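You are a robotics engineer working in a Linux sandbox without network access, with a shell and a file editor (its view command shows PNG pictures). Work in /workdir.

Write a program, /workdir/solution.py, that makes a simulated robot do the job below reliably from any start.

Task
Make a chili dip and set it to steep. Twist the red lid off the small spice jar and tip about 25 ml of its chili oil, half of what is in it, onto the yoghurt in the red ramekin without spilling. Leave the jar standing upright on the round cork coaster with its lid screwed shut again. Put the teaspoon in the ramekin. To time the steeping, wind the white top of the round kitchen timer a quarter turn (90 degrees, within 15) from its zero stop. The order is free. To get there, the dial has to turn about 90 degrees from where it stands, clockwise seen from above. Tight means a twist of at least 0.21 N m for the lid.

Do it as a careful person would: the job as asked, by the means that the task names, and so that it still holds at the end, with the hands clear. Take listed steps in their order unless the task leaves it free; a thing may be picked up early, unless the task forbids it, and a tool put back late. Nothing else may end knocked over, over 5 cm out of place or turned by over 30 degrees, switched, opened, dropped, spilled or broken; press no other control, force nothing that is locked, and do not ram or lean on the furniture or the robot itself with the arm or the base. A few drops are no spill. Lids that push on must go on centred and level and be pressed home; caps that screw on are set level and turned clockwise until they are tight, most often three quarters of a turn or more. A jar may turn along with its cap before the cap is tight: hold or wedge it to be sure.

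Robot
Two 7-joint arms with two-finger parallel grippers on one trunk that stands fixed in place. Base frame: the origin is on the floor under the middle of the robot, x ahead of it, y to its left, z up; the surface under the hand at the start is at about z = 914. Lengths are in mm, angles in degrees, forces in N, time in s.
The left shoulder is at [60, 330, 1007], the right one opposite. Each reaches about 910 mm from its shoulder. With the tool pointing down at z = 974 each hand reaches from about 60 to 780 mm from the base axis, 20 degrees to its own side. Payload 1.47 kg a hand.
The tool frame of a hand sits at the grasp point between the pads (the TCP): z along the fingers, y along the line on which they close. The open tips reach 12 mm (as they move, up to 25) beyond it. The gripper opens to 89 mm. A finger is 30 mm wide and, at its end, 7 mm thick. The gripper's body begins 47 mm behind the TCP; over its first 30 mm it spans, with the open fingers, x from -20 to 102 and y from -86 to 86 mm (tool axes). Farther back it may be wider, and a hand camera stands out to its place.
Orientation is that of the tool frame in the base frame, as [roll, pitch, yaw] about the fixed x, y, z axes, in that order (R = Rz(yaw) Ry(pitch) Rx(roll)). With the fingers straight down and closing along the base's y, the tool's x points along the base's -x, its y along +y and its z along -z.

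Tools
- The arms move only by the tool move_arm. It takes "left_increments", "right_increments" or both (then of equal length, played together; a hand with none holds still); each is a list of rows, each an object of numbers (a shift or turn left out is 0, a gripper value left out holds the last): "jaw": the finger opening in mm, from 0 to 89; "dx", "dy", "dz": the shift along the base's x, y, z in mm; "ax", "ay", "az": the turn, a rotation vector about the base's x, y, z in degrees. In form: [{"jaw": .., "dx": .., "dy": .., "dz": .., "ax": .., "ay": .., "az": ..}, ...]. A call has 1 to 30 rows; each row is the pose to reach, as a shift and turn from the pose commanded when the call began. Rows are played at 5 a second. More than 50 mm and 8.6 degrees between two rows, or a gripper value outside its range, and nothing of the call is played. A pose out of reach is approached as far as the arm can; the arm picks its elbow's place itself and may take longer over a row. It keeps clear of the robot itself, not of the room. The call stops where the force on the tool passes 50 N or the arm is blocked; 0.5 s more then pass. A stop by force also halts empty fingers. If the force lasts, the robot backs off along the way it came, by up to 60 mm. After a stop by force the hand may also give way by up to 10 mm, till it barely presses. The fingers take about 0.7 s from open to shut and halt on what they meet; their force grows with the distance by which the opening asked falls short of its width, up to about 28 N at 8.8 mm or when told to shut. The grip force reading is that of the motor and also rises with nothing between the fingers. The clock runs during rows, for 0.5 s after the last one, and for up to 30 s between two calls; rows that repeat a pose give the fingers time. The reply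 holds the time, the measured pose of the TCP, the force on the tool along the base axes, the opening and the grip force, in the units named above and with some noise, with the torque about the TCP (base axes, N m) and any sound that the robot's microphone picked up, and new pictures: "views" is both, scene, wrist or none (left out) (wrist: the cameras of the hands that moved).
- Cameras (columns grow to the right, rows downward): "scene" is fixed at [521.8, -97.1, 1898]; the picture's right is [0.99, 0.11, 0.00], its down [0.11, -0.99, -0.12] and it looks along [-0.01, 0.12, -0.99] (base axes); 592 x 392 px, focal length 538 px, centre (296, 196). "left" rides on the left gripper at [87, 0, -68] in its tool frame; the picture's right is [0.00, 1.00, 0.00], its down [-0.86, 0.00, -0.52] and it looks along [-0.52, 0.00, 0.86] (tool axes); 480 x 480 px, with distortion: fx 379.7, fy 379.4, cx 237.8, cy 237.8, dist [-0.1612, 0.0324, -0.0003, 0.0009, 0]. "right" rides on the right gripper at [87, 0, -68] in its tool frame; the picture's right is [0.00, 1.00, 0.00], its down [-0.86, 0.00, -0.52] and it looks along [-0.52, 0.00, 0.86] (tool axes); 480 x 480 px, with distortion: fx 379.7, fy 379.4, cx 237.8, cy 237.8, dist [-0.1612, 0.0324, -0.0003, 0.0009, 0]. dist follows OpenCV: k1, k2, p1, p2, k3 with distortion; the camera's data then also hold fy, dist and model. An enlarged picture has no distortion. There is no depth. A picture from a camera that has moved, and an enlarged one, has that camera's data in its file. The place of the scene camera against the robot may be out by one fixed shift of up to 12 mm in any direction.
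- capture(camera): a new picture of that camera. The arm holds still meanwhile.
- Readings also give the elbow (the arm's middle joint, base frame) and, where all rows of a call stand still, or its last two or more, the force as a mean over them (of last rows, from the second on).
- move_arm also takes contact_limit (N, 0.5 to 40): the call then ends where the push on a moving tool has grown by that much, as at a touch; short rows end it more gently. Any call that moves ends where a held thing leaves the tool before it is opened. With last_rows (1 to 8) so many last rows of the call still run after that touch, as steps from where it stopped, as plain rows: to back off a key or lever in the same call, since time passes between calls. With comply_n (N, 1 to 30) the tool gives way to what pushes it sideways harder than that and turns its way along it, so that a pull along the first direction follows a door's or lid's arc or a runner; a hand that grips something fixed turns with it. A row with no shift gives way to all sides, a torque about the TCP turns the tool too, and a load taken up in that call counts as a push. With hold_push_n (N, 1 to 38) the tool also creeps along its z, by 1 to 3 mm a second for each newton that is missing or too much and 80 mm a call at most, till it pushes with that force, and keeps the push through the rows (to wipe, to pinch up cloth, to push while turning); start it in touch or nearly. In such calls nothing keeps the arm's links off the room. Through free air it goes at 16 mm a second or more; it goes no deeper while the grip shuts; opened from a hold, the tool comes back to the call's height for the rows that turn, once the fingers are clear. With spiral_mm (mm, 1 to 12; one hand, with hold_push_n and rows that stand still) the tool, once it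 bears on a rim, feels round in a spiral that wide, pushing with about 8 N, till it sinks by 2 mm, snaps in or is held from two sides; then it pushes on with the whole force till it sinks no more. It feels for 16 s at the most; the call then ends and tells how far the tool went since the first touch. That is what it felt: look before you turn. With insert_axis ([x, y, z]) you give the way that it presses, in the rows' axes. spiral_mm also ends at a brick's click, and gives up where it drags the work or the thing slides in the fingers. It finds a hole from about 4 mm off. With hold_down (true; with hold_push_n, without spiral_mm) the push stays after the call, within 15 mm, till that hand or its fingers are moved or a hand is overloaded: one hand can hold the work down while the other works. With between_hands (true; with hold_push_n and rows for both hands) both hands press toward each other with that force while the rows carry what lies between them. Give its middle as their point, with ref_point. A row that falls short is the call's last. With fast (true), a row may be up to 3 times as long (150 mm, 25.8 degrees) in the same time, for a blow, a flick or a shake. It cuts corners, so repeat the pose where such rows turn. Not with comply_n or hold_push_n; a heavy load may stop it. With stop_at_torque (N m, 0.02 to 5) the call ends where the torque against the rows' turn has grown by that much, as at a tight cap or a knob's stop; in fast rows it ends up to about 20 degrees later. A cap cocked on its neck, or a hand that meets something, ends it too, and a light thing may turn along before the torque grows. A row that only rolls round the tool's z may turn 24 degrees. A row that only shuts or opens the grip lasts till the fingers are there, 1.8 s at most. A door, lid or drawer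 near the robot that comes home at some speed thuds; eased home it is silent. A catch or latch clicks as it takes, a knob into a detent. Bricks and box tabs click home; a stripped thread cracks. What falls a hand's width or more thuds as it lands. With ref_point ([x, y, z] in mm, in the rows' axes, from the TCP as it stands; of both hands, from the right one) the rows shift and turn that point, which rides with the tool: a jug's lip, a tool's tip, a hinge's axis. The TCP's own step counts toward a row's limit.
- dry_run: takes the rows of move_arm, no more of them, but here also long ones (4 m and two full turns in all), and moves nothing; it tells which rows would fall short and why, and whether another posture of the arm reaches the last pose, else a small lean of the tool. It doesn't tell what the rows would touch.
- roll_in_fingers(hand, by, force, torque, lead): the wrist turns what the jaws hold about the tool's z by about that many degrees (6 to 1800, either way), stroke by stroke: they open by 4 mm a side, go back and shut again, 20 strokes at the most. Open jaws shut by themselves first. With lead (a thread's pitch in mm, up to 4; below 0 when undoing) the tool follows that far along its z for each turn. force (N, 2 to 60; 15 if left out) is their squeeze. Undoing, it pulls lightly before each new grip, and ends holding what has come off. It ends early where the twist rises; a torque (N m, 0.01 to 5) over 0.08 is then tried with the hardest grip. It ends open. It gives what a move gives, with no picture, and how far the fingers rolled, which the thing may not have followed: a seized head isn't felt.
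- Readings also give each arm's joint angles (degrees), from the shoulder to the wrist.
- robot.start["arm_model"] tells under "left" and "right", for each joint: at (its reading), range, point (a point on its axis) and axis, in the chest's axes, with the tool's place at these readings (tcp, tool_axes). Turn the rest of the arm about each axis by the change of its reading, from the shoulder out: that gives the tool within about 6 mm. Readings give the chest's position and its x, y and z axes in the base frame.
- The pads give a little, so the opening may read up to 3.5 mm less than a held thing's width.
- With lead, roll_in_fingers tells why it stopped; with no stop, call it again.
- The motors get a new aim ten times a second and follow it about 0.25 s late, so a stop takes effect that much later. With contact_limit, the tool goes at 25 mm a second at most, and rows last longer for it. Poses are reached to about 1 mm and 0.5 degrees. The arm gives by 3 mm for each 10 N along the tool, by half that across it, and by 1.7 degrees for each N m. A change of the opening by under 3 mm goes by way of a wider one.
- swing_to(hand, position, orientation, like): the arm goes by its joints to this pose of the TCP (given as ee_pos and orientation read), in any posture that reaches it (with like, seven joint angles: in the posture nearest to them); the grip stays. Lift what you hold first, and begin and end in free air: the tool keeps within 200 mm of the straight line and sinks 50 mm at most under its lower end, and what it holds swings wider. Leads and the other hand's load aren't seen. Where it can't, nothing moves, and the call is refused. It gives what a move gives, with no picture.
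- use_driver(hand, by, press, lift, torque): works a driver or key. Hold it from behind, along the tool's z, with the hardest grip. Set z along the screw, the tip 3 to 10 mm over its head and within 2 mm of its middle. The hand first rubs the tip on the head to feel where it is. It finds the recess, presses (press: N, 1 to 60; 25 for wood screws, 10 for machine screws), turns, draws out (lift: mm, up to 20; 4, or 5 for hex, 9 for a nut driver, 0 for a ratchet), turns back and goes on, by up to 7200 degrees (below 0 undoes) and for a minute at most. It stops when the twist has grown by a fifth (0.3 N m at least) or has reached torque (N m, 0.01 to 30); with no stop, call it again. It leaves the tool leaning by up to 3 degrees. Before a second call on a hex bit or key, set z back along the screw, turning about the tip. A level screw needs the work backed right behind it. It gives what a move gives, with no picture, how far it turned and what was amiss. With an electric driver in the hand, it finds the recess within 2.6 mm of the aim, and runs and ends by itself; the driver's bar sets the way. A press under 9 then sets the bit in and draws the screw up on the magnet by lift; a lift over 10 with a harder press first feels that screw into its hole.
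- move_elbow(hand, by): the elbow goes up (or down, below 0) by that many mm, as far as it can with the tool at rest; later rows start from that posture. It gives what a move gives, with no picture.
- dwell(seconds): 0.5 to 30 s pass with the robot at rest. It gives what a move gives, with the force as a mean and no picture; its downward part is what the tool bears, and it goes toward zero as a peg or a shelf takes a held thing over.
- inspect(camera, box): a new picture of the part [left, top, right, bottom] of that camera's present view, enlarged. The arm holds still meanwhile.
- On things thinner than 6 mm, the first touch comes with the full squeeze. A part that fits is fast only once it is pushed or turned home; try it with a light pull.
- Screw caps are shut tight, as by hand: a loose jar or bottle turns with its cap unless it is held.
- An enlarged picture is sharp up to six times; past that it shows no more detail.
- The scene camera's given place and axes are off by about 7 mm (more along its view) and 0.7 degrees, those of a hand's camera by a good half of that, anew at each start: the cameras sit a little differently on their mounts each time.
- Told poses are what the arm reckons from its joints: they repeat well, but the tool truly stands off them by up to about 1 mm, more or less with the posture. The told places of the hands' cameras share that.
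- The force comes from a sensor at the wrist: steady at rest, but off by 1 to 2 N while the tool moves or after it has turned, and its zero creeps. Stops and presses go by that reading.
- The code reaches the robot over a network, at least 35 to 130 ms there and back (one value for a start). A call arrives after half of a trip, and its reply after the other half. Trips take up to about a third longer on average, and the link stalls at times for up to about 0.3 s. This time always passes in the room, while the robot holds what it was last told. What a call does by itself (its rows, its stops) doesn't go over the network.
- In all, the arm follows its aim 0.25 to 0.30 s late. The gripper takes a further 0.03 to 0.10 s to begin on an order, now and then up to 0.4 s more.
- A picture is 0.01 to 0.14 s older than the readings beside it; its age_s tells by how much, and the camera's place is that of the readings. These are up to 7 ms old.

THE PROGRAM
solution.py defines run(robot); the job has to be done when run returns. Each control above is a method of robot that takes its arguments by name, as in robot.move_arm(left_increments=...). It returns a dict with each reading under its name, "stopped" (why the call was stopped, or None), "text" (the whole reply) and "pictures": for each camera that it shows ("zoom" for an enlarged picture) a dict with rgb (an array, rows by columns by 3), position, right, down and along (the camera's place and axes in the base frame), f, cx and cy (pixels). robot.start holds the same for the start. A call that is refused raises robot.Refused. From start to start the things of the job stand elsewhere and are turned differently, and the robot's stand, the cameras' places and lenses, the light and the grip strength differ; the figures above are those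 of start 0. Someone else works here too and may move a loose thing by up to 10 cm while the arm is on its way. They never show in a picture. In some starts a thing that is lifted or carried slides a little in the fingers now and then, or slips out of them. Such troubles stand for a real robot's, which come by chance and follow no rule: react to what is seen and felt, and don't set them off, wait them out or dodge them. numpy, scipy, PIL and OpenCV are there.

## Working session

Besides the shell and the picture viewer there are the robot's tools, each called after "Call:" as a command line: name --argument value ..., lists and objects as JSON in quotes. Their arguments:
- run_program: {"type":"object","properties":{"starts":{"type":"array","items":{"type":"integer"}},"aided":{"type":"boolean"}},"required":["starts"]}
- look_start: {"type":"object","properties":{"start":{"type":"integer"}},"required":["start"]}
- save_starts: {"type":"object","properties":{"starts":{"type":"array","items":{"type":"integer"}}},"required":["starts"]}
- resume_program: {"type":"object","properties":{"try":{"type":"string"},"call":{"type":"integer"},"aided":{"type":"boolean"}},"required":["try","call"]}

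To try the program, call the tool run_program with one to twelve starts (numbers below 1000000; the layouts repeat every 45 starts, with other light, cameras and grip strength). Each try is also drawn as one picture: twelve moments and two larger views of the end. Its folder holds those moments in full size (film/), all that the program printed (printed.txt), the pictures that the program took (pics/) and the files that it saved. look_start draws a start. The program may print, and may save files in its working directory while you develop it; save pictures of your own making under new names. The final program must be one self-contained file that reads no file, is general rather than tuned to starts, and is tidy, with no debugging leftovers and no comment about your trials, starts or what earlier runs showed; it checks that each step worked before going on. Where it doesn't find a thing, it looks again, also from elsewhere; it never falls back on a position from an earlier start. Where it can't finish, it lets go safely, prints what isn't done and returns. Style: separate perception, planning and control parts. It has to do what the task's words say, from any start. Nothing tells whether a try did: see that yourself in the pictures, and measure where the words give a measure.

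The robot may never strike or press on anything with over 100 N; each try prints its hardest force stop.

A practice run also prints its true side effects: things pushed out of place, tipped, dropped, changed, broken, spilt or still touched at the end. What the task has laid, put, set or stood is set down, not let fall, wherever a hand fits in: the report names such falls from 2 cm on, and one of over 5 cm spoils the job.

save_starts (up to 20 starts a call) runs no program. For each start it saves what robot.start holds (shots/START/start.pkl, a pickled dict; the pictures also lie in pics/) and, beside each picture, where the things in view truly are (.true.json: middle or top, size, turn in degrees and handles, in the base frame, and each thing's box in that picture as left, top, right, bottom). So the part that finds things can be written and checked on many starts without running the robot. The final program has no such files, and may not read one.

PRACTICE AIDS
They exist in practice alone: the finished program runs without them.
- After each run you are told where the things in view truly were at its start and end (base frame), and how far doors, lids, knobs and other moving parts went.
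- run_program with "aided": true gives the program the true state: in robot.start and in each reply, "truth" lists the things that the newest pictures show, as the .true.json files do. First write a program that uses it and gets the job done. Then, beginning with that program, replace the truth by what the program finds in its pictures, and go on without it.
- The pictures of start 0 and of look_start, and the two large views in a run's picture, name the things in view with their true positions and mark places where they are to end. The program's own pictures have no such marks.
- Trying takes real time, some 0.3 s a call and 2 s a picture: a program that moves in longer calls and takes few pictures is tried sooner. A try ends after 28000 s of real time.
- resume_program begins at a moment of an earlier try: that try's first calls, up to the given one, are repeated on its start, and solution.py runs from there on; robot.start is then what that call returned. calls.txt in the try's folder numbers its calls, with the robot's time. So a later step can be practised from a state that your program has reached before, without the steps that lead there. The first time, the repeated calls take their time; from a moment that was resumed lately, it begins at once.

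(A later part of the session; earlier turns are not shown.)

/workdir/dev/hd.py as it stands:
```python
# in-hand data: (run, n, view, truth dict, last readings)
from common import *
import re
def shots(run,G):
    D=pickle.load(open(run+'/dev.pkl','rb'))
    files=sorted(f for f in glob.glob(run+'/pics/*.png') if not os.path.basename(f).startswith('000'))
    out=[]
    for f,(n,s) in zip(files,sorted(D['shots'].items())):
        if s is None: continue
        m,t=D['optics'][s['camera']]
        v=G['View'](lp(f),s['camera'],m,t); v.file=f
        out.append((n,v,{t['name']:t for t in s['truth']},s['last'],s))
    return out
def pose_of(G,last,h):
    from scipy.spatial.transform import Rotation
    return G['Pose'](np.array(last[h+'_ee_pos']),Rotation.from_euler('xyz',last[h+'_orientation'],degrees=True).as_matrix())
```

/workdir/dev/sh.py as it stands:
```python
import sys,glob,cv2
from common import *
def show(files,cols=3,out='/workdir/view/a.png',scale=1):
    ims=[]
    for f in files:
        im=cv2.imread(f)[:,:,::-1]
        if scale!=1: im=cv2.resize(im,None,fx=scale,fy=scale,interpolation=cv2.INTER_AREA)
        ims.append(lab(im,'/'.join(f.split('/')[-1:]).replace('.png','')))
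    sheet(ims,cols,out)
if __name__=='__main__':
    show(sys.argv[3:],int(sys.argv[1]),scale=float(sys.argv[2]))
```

```bash
cd /workdir && cat src/p6_task.py; cat dev/log.py
```

```text
# ======================================================================================
# The job: knowing where things are
# ======================================================================================

# Poses of the left hand as (x, y, z, yaw, lean); the right hand mirrors them.
PARKING = (270, 400, 1250, 70, 0)
VIEWPOINTS = ((420, 60, 1230, 20, -5), (470, 170, 1250, 100, -20), (500, 120, 1260, 165, -35),
              (520, 300, 1300, 185, -35), (440, 250, 1240, 250, -10), (350, 330, 1230, 20, 0))
SIZES = {JAR: (JAR_RADIUS, JAR_TOP), RAMEKIN: (RAMEKIN_RADIUS, RAMEKIN_TOP),
         TIMER: (TIMER_RADIUS, TIMER_TOP), COASTER: (COASTER_RADIUS, COASTER_TOP)}


def mirrored(hand, x, y, z, yaw, lean):
    return Pose(np.array([x, y * SIDES[hand], z], float), tool_axes(yaw * SIDES[hand], lean))


def park(arm):
    arm.travel(mirrored(arm.name, *PARKING))


class Counter:
    """Where the things of the job and the clutter stand, kept up to date by looking."""

    def __init__(self, rig):
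        self.rig, self.places, self.clutter = rig, {}, np.zeros((0, 4))

    def survey(self):
        """Look over the counter with both hands, and calibrate their cameras on it."""
        arms = self.rig.arms
        park(arms["right"])
        views = [view for arm in arms.values() for view in self.tour(arm)]
        mounts = calibrate_mounts(views)
        for arm in arms.values():
            arm.mount = mounts[arm.name]
            arm.tint = counter_tint([view for view in views if view.camera == arm.name])
        views = [view.calibrated(mounts[view.camera], arms[view.camera].tint) for view in views]
        for thing in (COASTER, RAMEKIN, TIMER, SPOON):
            self.note(thing, views)
        if not self.note(JAR, views):
            self.note(LYING_JAR, views)
        clutter = clutter_columns(views)
        for thing, place in self.places.items():
            middle = place.to_base([JAR_TOP / 2 * (thing is LYING_JAR), 0, 0])
            size = SIZES[thing][0] + 15 if thing.is_round else 35 + 25 * (thing is LYING_JAR)
            clutter = clutter[np.linalg.norm(clutter[:, :2] - middle[:2], axis=1) > size]
        self.clutter = clutter

    @staticmethod
    def tour(arm):
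        views = []
        for viewpoint in VIEWPOINTS:
            arm.travel(mirrored(arm.name, *viewpoint))
            views.append(arm.look())
        park(arm)
        return views

    def note(self, thing, views, area=THING_AREA):
        """Find the thing in the views and keep its place."""
        place, coaster = find(thing, views, area), self.places.get(COASTER)
        if (place and coaster and thing.name == "jar"
                and level_distance(place.p, coaster.p) < COASTER_RADIUS):
            place = find(thing, views, area, COUNTER_Z + COASTER_TOP)
        if place:
            self.places[thing] = place
        return place

    def look_again(self, thing, arm):
        """The thing's place in a new picture, or None; its neighbours are noted too."""
        view, found = arm.look(), None
        for known, place in list(self.places.items()):
            if known is thing or (known in SIZES and view.inside(view.project(place.p))):
                span = 140.0 if known.is_round else 200.0
                seen = self.note(known, [view], [(at - span, at + span) for at in place.p[:2]])
                found = seen if known is thing else found
        return found

    def search(self, *forms):
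        """Which of these forms of a thing is there; free hands look round if none is known."""
        known = [thing for thing in forms if thing in self.places]
        if known:
            return known[0]
        views = []
        free = [arm for arm in self.rig.arms.values() if not (arm.load and "jar" in arm.load.name)]
        for arm in free:
            park(arm)
        for arm in free:
            views += self.tour(arm)
            for thing in forms:
                if self.note(thing, views):
                    return thing
        raise Trouble(f"the {forms[0].name} was not found")

    def place_of(self, thing):
        return self.places[self.search(thing)]

    def columns(self, *left_out):
        """All that a hand has to keep clear of."""
        things = [(*place.p[:2], SIZES[thing][0], place.p[2] + SIZES[thing][1])
                  for thing, place in self.places.items()
                  if thing in SIZES and thing not in left_out]
        return np.vstack([self.clutter, np.reshape(things, (-1, 4))])


# ======================================================================================
# The job: its steps
# ======================================================================================

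OIL_WANTED, OIL_PER_DEGREE, HALF_EMPTY_TILT = 25.0, 2.2, 84.5
THREAD_LEAD, THREAD_TURN, TIGHT_TWIST = 4.0, 285.0, 0.36
TIMER_TURN = 96.0
GIVE_PER_NEWTON = 0.35
STATION_GATE = Pose(np.array([400.0, -80.0, 1160.0]), tool_axes(-8.0, 45.0))
LID_REST = Pose(np.array([370.0, 330.0, 1100.0]), tool_axes(250.0))


def spiral(start, angle, lead=0.0, step=12.0):
    """Poses that roll the tool clockwise, seen from behind it, and follow a thread."""
    count = math.ceil(abs(angle) / step)
    return [start.rolled(angle * k / count).advanced(lead * angle * k / count / 360.0)
            for k in range(1, count + 1)]


class Job:
    def __init__(self, robot):
        self.rig = Rig(robot)
        self.counter = Counter(self.rig)
        self.lid_arm, self.jar_arm = self.rig.arms[LID_HAND], self.rig.arms[JAR_HAND]
        self.lid_seat, self.mark_winding = None, None

    def choose(self, options):
        """The cheapest of the options that the arm can get to."""
        for option in sorted(options, key=lambda option: option.cost)[:8]:
            arm = self.rig.arms[option.hand]
            if arm.can_follow(arm.route_to(option.pose)):
                return arm, option
        raise Trouble("no pose within reach was found")

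    def approach(self, thing, options_for, looks):
        """Come up to the best pose at a thing by way of the looks, each of which turns that
        pose into one to look from. Starts over whenever the thing is not where it was.
        Returns the arm and the pose."""
        arm = None
        for _ in range(6):
            place = self.counter.place_of(thing)
            chosen, option = self.choose(options_for(place))
            if arm not in (None, chosen):
                park(arm)
            arm, relative = chosen, place.seeing(option.pose)
            for look in looks:
                pose = within_reach(arm.name, look(place, place.carrying(relative)))
                if look is looks[0]:
                    arm.travel(pose, None if arm.load else option.opening)
                elif arm.feel(pose, 6.0):
                    raise Trouble(f"the {arm.name} hand met something above the {thing.name}")
                seen = self.counter.look_again(thing, arm)
                if not seen and look is looks[0]:
                    del self.counter.places[thing]
                if (not seen or level_distance(seen.p, place.p) > 12.0
                        or angle_between(seen.R[:, 0], place.R[:, 0]) > 8.0):
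                    break
                place = seen
            else:
                return arm, place.carrying(relative)
        raise Trouble(f"the {thing.name} could not be approached")

    def grasp(self, arm, pose, width, name):
        """Go the last bit to the pose and shut the fingers on something of that width."""
        if arm.feel(pose, 6.0):
            raise Trouble(f"the {arm.name} hand met something at the {name}")
        self.shut_on(arm, width, name)

    @staticmethod
    def shut_on(arm, width, name):
        if abs(arm.close() - width) > 5.0:
            arm.open(min(89.0, width + 30.0))
            raise Trouble(f"the {arm.name} hand missed the {name}")

    # ---------------------------------------------------------------- the jar

    @property
    def held_jar(self):
        """The pose of the jar in the jar hand."""
        return self.jar_arm.aim.carrying(self.jar_arm.load.pose)

    def bring_jar_to_station(self):
        """Ends with the jar upright in the jar hand, and the lid hand round its lid."""
        if self.counter.search(JAR, LYING_JAR) is JAR:
            self.fetch_standing_jar()
        else:
            self.fetch_lying_jar()

    def fetch_standing_jar(self):
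        arm, grip = self.approach(
            JAR, lambda jar: lid_options(jar.p, self.counter.columns(JAR)), above(75, 28))
        self.grasp(arm, grip, 2 * LID_RADIUS, "jar's lid")
        arm.hold("jar", grip.seeing(self.counter.places.pop(JAR)))
        lean = -grip.yaw_and_swing()[1][1]
        arm.travel(lid_grip(STATION.carrying(JAR_IN_FINGERS).p, HANDOVER_YAW, lean))
        arm.settle()
        self.jar_arm.travel(STATION_GATE, 89.0)
        self.jar_arm.move(STATION.advanced(-70.0), 25.0)
        self.jar_arm.look()
        self.grasp(self.jar_arm, STATION, 2 * JAR_RADIUS, "jar")
        self.jar_arm.hold("jar", JAR_IN_FINGERS)
        arm.open(60.0)

    def fetch_lying_jar(self):
        arm, grip = self.approach(
            LYING_JAR, lambda jar: lying_jar_options(jar, self.counter.columns()), above(130, 50))
        self.grasp(arm, grip, 2 * JAR_RADIUS, "jar")
        jar = self.counter.places.pop(LYING_JAR)
        arm.hold("jar", Pose(grip.to_local(jar.to_base(JAR_RADIUS * UP)), JAR_IN_FINGERS.R))
        arm.travel(STATION_GATE)
        arm.move(STATION)
        grip = lid_grip(self.held_jar.p, HANDOVER_YAW)
        self.lid_arm.travel(grip.shifted(45 * UP), 70.0)
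        self.lid_arm.look()
        if self.lid_arm.feel(grip, 6.0):
            raise Trouble("the lid hand met something at the lid")

    def grip_lid_squarely(self, yaws):
        """Grip the lid from these sides in turn, each time giving way to the force along the
        closing line, so that the wrist ends up on the lid's axis."""
        arm = self.lid_arm
        for yaw in yaws:
            arm.open(56.0)
            goal = Pose(at_height(arm.aim.to_base(LID_IN_FINGERS), lid_grip(self.held_jar.p, 0).p[2]),
                        tool_axes(yaw))
            arm.follow(sweep(arm.name, arm.aim, goal, arm.winding, 30.0))
            arm.settle()
            before = arm.steady_force()
            self.shut_on(arm, 2 * LID_RADIUS, "lid")
            for _ in range(4):
                push = (arm.steady_force() - before) @ arm.aim.R[:, 1]
                if abs(push) < 1.0:
                    break
                arm.move(arm.aim.shifted(GIVE_PER_NEWTON * push * arm.aim.R[:, 1]))

    def unscrew_lid(self):
        arm, start_yaw = self.lid_arm, HANDOVER_YAW - 90.0
        self.grip_lid_squarely((HANDOVER_YAW, start_yaw))
        for _ in range(3):
            arm.follow(spiral(arm.aim, -THREAD_TURN, THREAD_LEAD))
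            seat = arm.aim
            if not arm.feel(seat.shifted(25 * UP), 7.0, 2.5):
                self.lid_seat = self.jar_arm.aim.seeing(seat)
                arm.hold("lid", seat.seeing(self.held_jar.shifted(3 * UP)))
                self.jar_arm.load.name = "open jar"
                self.jar_arm.look()
                arm.look()
                return
            arm.move(seat)
            self.grip_lid_squarely([start_yaw])
        raise Trouble("the lid did not come off")

    def watch_level(self):
        """Bring the jar hand's camera over the ramekin; returns the yaw for pouring."""
        jar, counter = self.jar_arm.load.pose, self.counter
        _, pose = self.approach(
            RAMEKIN, lambda ramekin: pour_options(ramekin, jar, counter.columns(RAMEKIN)), above(0))
        return pose.yaw_and_swing()[0]

    def read_level(self):
        arm, place = self.jar_arm, self.counter.places[RAMEKIN]
        view = arm.zoom(arm.look(), place.p + 35 * UP, 62.0)
        seen = self.counter.note(RAMEKIN, [view])
        if not seen or level_distance(seen.p, place.p) > 8.0:
            raise Trouble("the ramekin is not where it was")
        return fill_height(view, seen)

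    def tip_jar(self, yaw, tilt):
        arm, ramekin, watching = self.jar_arm, self.counter.places[RAMEKIN], self.jar_arm.aim
        tipping = [pour_pose(ramekin, yaw, angle, arm.load.pose)
                   for angle in np.linspace(66.0, tilt, 20)]
        arm.move(tipping[0], 8.0)
        arm.follow(tipping)
        self.rig.wait(7.0)
        arm.follow(tipping[::-2])
        self.rig.wait(1.0)
        arm.move(watching, 8.0)

    def pour_oil(self):
        self.lid_arm.travel(LID_REST)
        self.jar_arm.move(STATION_GATE, 8.0)
        yaw, empty = self.watch_level(), self.read_level()
        tilt = HALF_EMPTY_TILT - 3.5
        for _ in range(4):
            self.tip_jar(yaw, tilt)
            missing = OIL_WANTED - OIL_PER_MM * (self.read_level() - empty)
            if missing < 2.5:
                break
            tilt += min(5.0, missing / OIL_PER_DEGREE)
        self.jar_arm.travel(STATION_GATE)
        self.jar_arm.move(STATION, 8.0)
        self.jar_arm.look()

    def twist(self):
        """The torque with which the lid hand turns clockwise."""
        return -np.array(self.lid_arm.reading("ft_torque")) @ self.lid_arm.aim.R[:, 2]

    def seat_lid(self):
        """Lower the lid over the neck and press it home, feeling round if it bears on the rim."""
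        arm, seat = self.lid_arm, self.jar_arm.aim.carrying(self.lid_seat)
        arm.travel(seat.shifted(25 * UP))
        arm.look()
        arm.feel(seat, 4.0, 1.5)
        arm.play([arm.aim] * 12, hold_push_n=6.0)
        if arm.aim.p[2] > seat.p[2] + 5.0:
            arm.play([arm.aim] * 3, hold_push_n=9.0, spiral_mm=5.0)

    def tighten_lid(self):
        """Turn the lid, stroke by stroke, until it takes the full twist."""
        arm = self.lid_arm
        for _ in range(3):
            self.grip_lid_squarely([HANDOVER_YAW + 90.0])
            arm.steady_force()
            slack = self.twist()
            if not arm.play(spiral(arm.aim, 145.0, THREAD_LEAD, 5.0), stop_at_torque=0.2):
                continue
            for _ in range(8):
                arm.steady_force()
                if self.twist() - slack > TIGHT_TWIST:
                    return
                arm.follow(spiral(arm.aim, 4.0, THREAD_LEAD, 2.0))
        raise Trouble("the lid did not get tight")

    def screw_lid_on(self):
        self.seat_lid()
        self.lid_arm.follow(spiral(self.lid_arm.aim, 190.0), hold_push_n=5.0, stop_at_torque=0.3)
        self.jar_arm.load.name = "jar"
        self.tighten_lid()

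    def stand_jar_on_coaster(self):
        arm, counter = self.lid_arm, self.counter
        if not self.jar_arm.load:
            self.bring_jar_to_station()

        def options_for(coaster, **limits):
            return lid_options(coaster.p + COASTER_TOP * UP, counter.columns(COASTER), **limits)

        best = min(options_for(counter.place_of(COASTER)), key=lambda option: option.cost)
        lean = -best.pose.yaw_and_swing()[1][1]
        arm.open(56.0)
        foot = at_height(arm.aim.to_base(LID_IN_FINGERS), self.held_jar.p[2])
        arm.follow(sweep(arm.name, arm.aim, lid_grip(foot, HANDOVER_YAW, lean), arm.winding, 30.0))
        self.shut_on(arm, 2 * LID_RADIUS, "lid")
        arm.hold("jar", arm.aim.seeing(Pose(foot, np.eye(3))))
        self.jar_arm.open(89.0)
        self.jar_arm.move(STATION.advanced(-70.0))
        self.jar_arm.look()
        self.jar_arm.move(STATION_GATE, 25.0)
        park(self.jar_arm)
        _, goal = self.approach(COASTER, lambda coaster: options_for(coaster, leans=[lean]),
                                above(125, 25))
        arm.move(goal.shifted(25 * UP))
        if not arm.feel(goal.shifted(-8 * UP), 3.0, 1.5):
            raise Trouble("the jar did not meet the coaster")
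        arm.open(70.0)
        arm.move(within_reach(arm.name, arm.aim.shifted(25 * UP)), 8.0)
        arm.move(within_reach(arm.name, goal.shifted(75 * UP)), opening=89.0)
        jar = counter.note(JAR, [arm.look()])
        park(arm)
        if not jar or level_distance(jar.p, counter.places[COASTER].p) > 20.0:
            raise Trouble("the jar does not stand on the coaster")

    # ---------------------------------------------------------------- the spoon

    def put_spoon_in(self):
        counter = self.counter
        arm, grip = self.approach(
            SPOON, lambda spoon: spoon_options(spoon, counter.columns()), above(130, 40))
        if arm.feel(grip.shifted(7 * UP), 4.0) or not arm.feel(grip.shifted(-5 * UP), 3.0, 1.0):
            raise Trouble("the fingertips did not find the counter beside the spoon")
        arm.move(arm.aim.shifted(1.5 * UP))
        self.shut_on(arm, 8.0, "teaspoon")
        spoon = arm.aim.seeing(counter.places.pop(SPOON))
        spoon.p[1] = 0.0
        arm.hold("teaspoon", spoon)
        _, goal = self.approach(
            RAMEKIN, lambda ramekin: spoon_rest_options(arm.name, ramekin, spoon,
                                                        counter.columns(RAMEKIN)), [overlooking])
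        arm.travel(goal.shifted(50 * UP))
        arm.look()
        arm.feel(goal.shifted(-5 * UP), 1.5, 2.0)
        arm.open(30.0)
        arm.move(arm.aim.advanced(-35.0), 8.0)
        ramekin = counter.places[RAMEKIN]
        arm.travel(overlooking(ramekin, goal, 0.0), 89.0)
        view = arm.look()
        park(arm)
        if counter.note(SPOON, [view]) or not handle_over_rim(view, ramekin):
            raise Trouble("the teaspoon is not in the ramekin")

    # ---------------------------------------------------------------- the timer

    def read_dial(self, arm, expected):
        """Look round the timer for its index mark, and read the dial there."""
        windings = sorted((45, 135, 225, 315), key=lambda winding: winding != self.mark_winding)
        for winding in windings:
            timer = self.counter.place_of(TIMER)
            axes = tool_axes(yaw_for(arm.name, timer.p, winding), 8.0)
            arm.travel(looking_at(timer.p + 35 * UP, 200.0, axes, 3.0), 89.0)
            view = arm.zoom(arm.look(), timer.p + 35 * UP, 55.0)
            timer = self.counter.note(TIMER, [view])
            mark = index_mark(view, timer) if timer else None
            if mark is not None:
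                self.mark_winding = winding
                return dial_reading(view, timer, mark, expected)
        return None

    def turn_dial(self, angle):
        arm, grip = self.approach(
            TIMER, lambda timer: dial_options(timer, self.counter.columns(TIMER), angle),
            above(95, 28))
        self.grasp(arm, grip, 2 * TIMER_RADIUS, "dial")
        arm.play([arm.aim] * 10, hold_push_n=12.0)
        arm.follow(spiral(arm.aim, angle, step=4.0), hold_push_n=12.0, stop_at_torque=0.5)
        arm.move(arm.aim.shifted(3 * UP))
        arm.open(89.0)
        arm.move(within_reach(arm.name, arm.aim.shifted(35 * UP)), 8.0)
        return arm

    def wind_timer(self):
        arm = self.turn_dial(TIMER_TURN)
        self.read_dial(arm, 90.0)
        park(arm)

    def run(self):
        self.counter.survey()
        self.bring_jar_to_station()
        self.unscrew_lid()
        self.pour_oil()
        self.screw_lid_on()
        self.stand_jar_on_coaster()
        self.put_spoon_in()
        self.wind_timer()


def run(robot):
    Job(robot).run()


# ---- development logging (not part of the final program)
import pickle as _pk, traceback as _tb, time as _tm
np.set_printoptions(precision=1, suppress=True, linewidth=250)
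_EVERY = True; _L = open('log.txt', 'w'); _J = {}
def _log(*a): print(*a, file=_L, flush=True)
def _fmt(x):
    if isinstance(x, Pose): return f"P{x.p}y{x.yaw_and_swing()[0]:.0f}s{x.yaw_and_swing()[1][:2]}" if x.R[2,2] < 0.7 else f"P{x.p}y{yaw_of(x.R[:,0]):.0f}z{x.R[:,2]*57.3}"
    if isinstance(x, (Thing, Arm)): return x.name
    if isinstance(x, Option): return f"opt({x.cost:.0f} {_fmt(x.pose)} w{winding_of(x.hand,x.pose):.0f} m{reach_margin(x.hand,x.pose):.0f})"
    if isinstance(x, list) and x and isinstance(x[0], (tuple, View)): return '.'
    if isinstance(x, (tuple, list)): return '(' + ','.join(_fmt(v) for v in x[:4]) + ')'
    if isinstance(x, (float, np.floating)): return f"{x:.2f}"
    if isinstance(x, (View, Job, Counter)) or callable(x): return '.'
    return str(x)[:80].replace('\n',' ')
class _Robot:
    def __init__(s, r): s.r, s.n, s.last, s.start, s.Refused = r, 0, r.start, r.start, r.Refused
    def __getattr__(s, name):
        f = getattr(s.r, name)
        def call(**kw):
            rep = f(**kw); s.n += 1
            if 'left_ee_pos' in rep: s.last = rep
            extra = [x[:160] for x in rep['text'].split('\n') if not x.startswith(('t:', 'left_', 'right_', 'chest', 'every row', 'left joints', 'right joints', 'taken', 'picture'))]
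            if name == 'move_arm':
                h = 'left' if 'left_increments' in kw else 'right'; o = {k: v for k, v in kw.items() if 'incre' not in k}
                _log(f"   {s.n} t{rep['t']:.0f} {h[0]} n{len(kw[h+'_increments'])} {o or ''} p{rep[h+'_ee_pos']} o{rep[h+'_orientation']} F{rep[h+'_ft_force']} T{rep[h+'_ft_torque']} w{rep[h+'_gripper_width']} j7 {rep[h+'_joint angles'][6]}", *extra)
            elif name == 'dry_run':
                if extra: _log(f"   {s.n} dry", *extra)
            elif name == 'dwell':
                if kw['seconds'] > 0.5: _log(f"   {s.n} dwell LF{rep['left_ft_force']} LT{rep['left_ft_torque']} RF{rep['right_ft_force']} RT{rep['right_ft_torque']}", *extra)
            else:
                _log(f"   {s.n} {name} {kw['camera']} t{s.last['t']:.0f}")
                _J.setdefault('shots', {})[s.n] = dict(name=name, camera=kw['camera'], truth=rep.get('truth') or [], last={k: v for k, v in s.last.items() if k not in ('pictures', 'text', 'truth')}, loads={a.name: a.load and (a.load.name, a.load.pose.p, a.load.pose.R) for a in _J['job'].rig.arms.values()})
            if name != 'dry_run':
                j = _J.get('job'); T = rep.get('truth') or []
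                if name in ('move_arm', 'dwell'):
                    _J['tn'] = _J.get('tn', 0) + bool(T)
                    if name == 'dwell' or not _EVERY: T = []
                    elif T is not None and any(a.load for a in j.rig.arms.values()) and len(kw[h+'_increments']) > 5: T = s.r.capture(camera='scene').get('truth') or []; _J.setdefault('shots', {})[s.n + 0.5] = None
                    else: T = []
                for t in T:
                    c = np.array(t['centre']); old = _J.setdefault('at', {}).get(t['name']); held = False
                    for arm in j.rig.arms.values():
                        P = Pose(np.array(s.last[arm.name + '_ee_pos']), Rotation.from_euler('xyz', s.last[arm.name + '_orientation'], degrees=True).as_matrix())
                        loc = P.to_local(c)
                        if arm.load and t['name'].split()[-1] == arm.load.name.split()[-1]:
                            exp = arm.load.pose.to_base([0, 0, {'spice jar': 50, 'lid': 94, 'teaspoon': 7}[t['name']]]); et = angle_between(P.carrying(arm.load.pose).R[:, 2], UP)
                            _log(f"      {'SLID' if np.linalg.norm(loc - exp) > 2.5 or abs(t.get('tilt') - et) > 2 else 'held'} {t['name']} in {arm.name} off {loc - exp} tilt {t.get('tilt')} expected {et:.0f}"); held = True
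                        elif arm.load and t['name'] == 'lid' and arm.load.name == 'jar': held = True
                    if old is not None and not held and np.linalg.norm(old - c) > 2.5 and 'grass' not in t['name'] and t['name'] != 'dial': _log(f"      MOVED {t['name']} {old} -> {c} tilt {t.get('tilt')}")
                    if t['name'] == 'dial' and t.get('now'): _log(f"      dial {t['now']}")
                    if t['name'] == 'kitchen timer' and abs(wrap(t['yaw'] - _J.setdefault('tyaw', t['yaw']))) > 1: _log("      timer yaw", wrap(t['yaw'] - _J['tyaw']))
                    if 'grass' in t['name'] and abs(t.get('now', 0)) > 6: _log(f"      leaves {t['now']}")
                    _J['at'][t['name']] = c
            return rep
        return call
def _wrap(owner, name):
    f = getattr(owner, name) if owner else globals()[name]
    static = owner and isinstance(owner.__dict__[name], staticmethod)
    def g(*a, **k):
        head = f"{name}({', '.join(_fmt(x) for x in a if _fmt(x) != '.')})"
        if owner is Job and name not in _QUIET: _log('>', head)
        try: r = f(*a, **k)
        except Exception as e:
            _log('!', name, repr(e)); raise
        if r is not None or owner is not Job: _log('<', head if owner is not Job else name, '=', _fmt(r))
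        return r
    if owner: setattr(owner, name, staticmethod(g) if static else g)
    else: globals()[name] = g
_QUIET = ('choose', 'twist', 'read_level')
for _n, _f in list(Job.__dict__.items()):
    if not _n.startswith('_') and (callable(_f) or isinstance(_f, staticmethod)): _wrap(Job, _n)
_wrap(Counter, 'note')
for _n in ('handle_over_rim', 'index_mark', 'dial_reading', 'calibrate_mounts'): _wrap(None, _n)
def run(robot):
    r = _Robot(robot); job = _J['job'] = Job(r); t0 = _tm.process_time()
    try: job.run()
    except Exception:
        _log(_tb.format_exc()); print(_tb.format_exc().split(chr(10))[-2][:150])
    _pk.dump(dict(shots=_J.get('shots'), optics={a.name: (a.mount, a.tint) for a in job.rig.arms.values()}, clutter=job.counter.clutter), open('dev.pkl', 'wb'))
    print('sim time', r.last['t'], 'calls', r.n, 'cpu', round(_tm.process_time() - t0))
```

```bash
cd /workdir && grep -h -B3 -A3 "left the tool" runs/018_start{10,6,12}/log.txt | cut -c1-330; grep -h -o "commanded pose[^.]*\." runs/018_*/log.txt | sort | uniq -c; grep -h "seat_lid" -A14 runs/018_start{1,13}/log.txt | grep -v "held\|SLID" | cut -c1-420; cat dev/sm.py dev/pk.py dev/ed.py
```

```text
   49 t95 l n6 {'contact_limit': 6.0} p[433.3, 18.8, 1023.2] o[-180.0, 0.1, -125.0] F[0.0, -0.1, -0.1] T[0.02, -0.01, 0.0] w74.8 j7 -85.3
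> shut_on(left, 39.00, jar's lid)
   50 t97 l n3  p[433.4, 18.8, 1023.4] o[-179.9, 0.1, -125.0] F[-0.1, 0.0, 0.1] T[0.0, -0.02, 0.0] w38.4 j7 -85.3
   51 t99 l n16  p[432.4, 19.0, 1146.1] o[-179.9, -0.1, -125.1] F[-0.2, 0.0, 0.0] T[0.01, -0.03, 0.0] w0.0 j7 -85.7 stopped in row 10 (left hand): the held thing left the tool; the commanded pose is now the measured one
      SLID spice jar in left off [  0.3  27.3 123.1] tilt 0 expected 0
! fetch_standing_jar Slipped('the jar slipped out of the left hand')
! bring_jar_to_station Slipped('the jar slipped out of the left hand')
--
      held teaspoon in left off [-0.2 -0.2  1.5] tilt 7 expected 7
   197 capture right t377
      held teaspoon in left off [-0.2 -0.2  1.5] tilt 7 expected 7
   198 t380 r n16  p[486.4, -141.7, 1254.9] o[-179.7, -28.2, 45.3] F[1.5, 1.8, 0.7] T[-0.29, 0.35, 0.03] w88.8 j7 -26.9 heard: thud stopped in row 10 (left hand): the held thing left the tool; the commanded pose is now the measured one
      SLID teaspoon in left off [134.2 -43.5 309.4] tilt 27 expected 7
! approach Trouble('the right hand was stopped: stopped in row 10 (left hand): the held thing left the tool; the commanded pose is now the measured one')
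! put_spoon_in Trouble('the right hand was stopped: stopped in row 10 (left hand): the held thing left the tool; the commanded pose is now the measured one')
! run Trouble('the right hand was stopped: stopped in row 10 (left hand): the held thing left the tool; the commanded pose is now the measured one')
Traceback (most recent call last):
  File "solution.py", line 1561, in run
    try: job.run()
--
    ~~~~~~~~~~~^^^^^^^^^^^^^^^^^^^^^^^^^^^^^^
  File "solution.py", line 965, in follow
    raise Trouble(f"the {self.name} hand was stopped: {self.rig.reply['stopped']}")
<run_path>.Trouble: the right hand was stopped: stopped in row 10 (left hand): the held thing left the tool; the commanded pose is now the measured one

--
   183 t346 l n3  p[550.5, 66.8, 940.8] o[-179.9, 0.2, -165.1] F[0.2, 0.1, 0.2] T[-0.02, 0.04, 0.0] w8.5 j7 -135.0
> approach(ramekin, (.))
< choose = (left,opt(5 P[ 422.  -351.5  994.7]y120s[-0.2 34.8] w182 m50))
   185 t352 l n30  p[392.9, -221.0, 1127.5] o[178.3, -18.7, -89.5] F[-1.8, -1.4, 0.0] T[0.12, -0.19, 0.05] w0.0 j7 -33.8 heard: thud stopped in row 28 (left hand): the held thing left the tool; the commanded pose is now the measured one
      SLID teaspoon in left off [-223.3  -21.5  102.6] tilt 20 expected 19
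! approach Slipped('the teaspoon slipped out of the left hand')
! put_spoon_in Slipped('the teaspoon slipped out of the left hand')
> seat_lid()
   108 t220 l n16  p[503.3, 39.4, 1197.2] o[179.8, 0.4, 96.7] F[0.1, -0.2, 0.1] T[0.03, 0.02, 0.0] w38.9 j7 128.3
   110 capture left t221
   111 t225 l n17 {'contact_limit': 4.0} p[503.6, 39.3, 1172.1] o[-180.0, -0.1, 97.2] F[-0.1, 0.1, -0.1] T[-0.03, 0.04, 0.01] w38.9 j7 128.9
   112 t228 l n12 {'hold_push_n': 6.0} p[503.0, 39.8, 1170.7] o[179.9, 0.1, 97.2] F[-0.2, -0.4, 5.9] T[0.01, 0.01, -0.01] w38.9 j7 129.0
   113 t232 l n16 {'hold_push_n': 5.0, 'stop_at_torque': 0.3} p[503.7, 39.9, 1168.9] o[-179.6, 0.1, -92.5] F[-0.4, 1.0, 4.4] T[0.12, 0.19, 0.04] w38.9 j7 -57.2
--
> seat_lid()
   109 t216 l n16  p[503.1, 39.6, 1196.7] o[179.6, 0.4, 96.8] F[0.2, 0.0, -0.1] T[0.0, 0.02, 0.01] w38.9 j7 127.3
   111 capture left t217
   112 t221 l n17 {'contact_limit': 4.0} p[502.8, 40.0, 1172.0] o[179.9, -0.1, 96.8] F[-0.7, -0.1, -0.3] T[0.01, -0.02, 0.0] w38.9 j7 127.6
   113 t224 l n12 {'hold_push_n': 6.0} p[502.4, 40.0, 1170.7] o[179.7, 0.1, 96.8] F[0.2, -0.3, 6.4] T[0.14, 0.17, -0.01] w38.9 j7 127.6
   114 t228 l n16 {'hold_push_n': 5.0, 'stop_at_torque': 0.3} p[503.1, 40.2, 1169.2] o[-179.6, -0.1, -92.9] F[-1.8, 0.9, 3.5] T[0.18, 0.16, 0.03] w38.9 j7 -58.5
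import sys,glob,re
for d in sorted(glob.glob(f'/workdir/runs/{sys.argv[1]}*'),key=lambda d:int(d.split('start')[1])):
    L=open(d+'/log.txt').read().split('\n'); print('==',d.split('/')[-1]); last=None; lv=[]; step=''
    for l in L:
        if l.startswith('> ') and not l.startswith(('> shut_on','> grasp','> grip_lid','> approach')): step=l[2:].split('(')[0]
        if 'read_level =' in l or 'tip_jar(' in l: lv.append(l.split()[-1].rstrip(')'))
        if 'twist =' in l: tw=l.split()[-1]
        if l.startswith('> stand_jar'): print('   levels',*lv,'twist',tw)
        key=None
        if 'SLID' in l:
            v=[float(x) for x in re.findall(r'-?\d+\.?\d*',l)]; key=l.split('off')[0]
            if last and last[0]==key and max(abs(a-b) for a,b in zip(v[:3],last[1][:3]))<2 and abs(v[3]-v[4]-last[1][3]+last[1][4])<3: continue
            last=(key,v)
        elif 'MOVED' in l:
            if 'lid' in l.split('[')[0] or step in ('stand_jar_on_coaster','put_spoon_in') and re.search(r'(spice jar|teaspoon) \[.* (99\d|1\d\d\d)\.\] ->',l): continue
        elif l.startswith('!'):
            if last==l.split(' ',2)[2]: continue
            last=l.split(' ',2)[2]
        elif ' dry ' in l or 'leaves' in l or 'timer yaw' in l and abs(float(l.split()[-1]))>8: pass
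        elif 'dial_reading' in l: l='dial read '+l.split()[-1]
        elif 'stopped in' in l and 'force on the tool changed' not in l and 'torque grew' not in l: l=l[:22]+l[l.index('stopped in'):]
        else: continue
        print('  ',step[:12],l.strip()[:170])
# show pictures by my call number: pk.py run:n run:n ...
import sys
from hd import *
from sh import show
def fileof(run,n):
    run='/workdir/runs/'+run; D=pickle.load(open(run+'/dev.pkl','rb'))
    files=sorted(f for f in glob.glob(run+'/pics/*.png') if not os.path.basename(f).startswith('000'))
    return files[sorted(D['shots']).index(n)]
if __name__=='__main__':
    a=sys.argv[1:]; cols=int(a[0]); sc=float(a[1])
    show([fileof(x.split(':')[0],int(n)) for x in a[2:] for n in x.split(':')[1].split(',')],cols,scale=sc)
def sub(path,old,new,count=1):
    path='/workdir/'+path; s=open(path).read(); assert old in s,(path,old); open(path,'w').write(s.replace(old,new) if count==0 else s.replace(old,new,count))
def between(path,start,end,new):
    path='/workdir/'+path; s=open(path).read(); a=s.index(start); b=s.index(end,a+1) if end else len(s); open(path,'w').write(s[:a]+new+s[b:])
```

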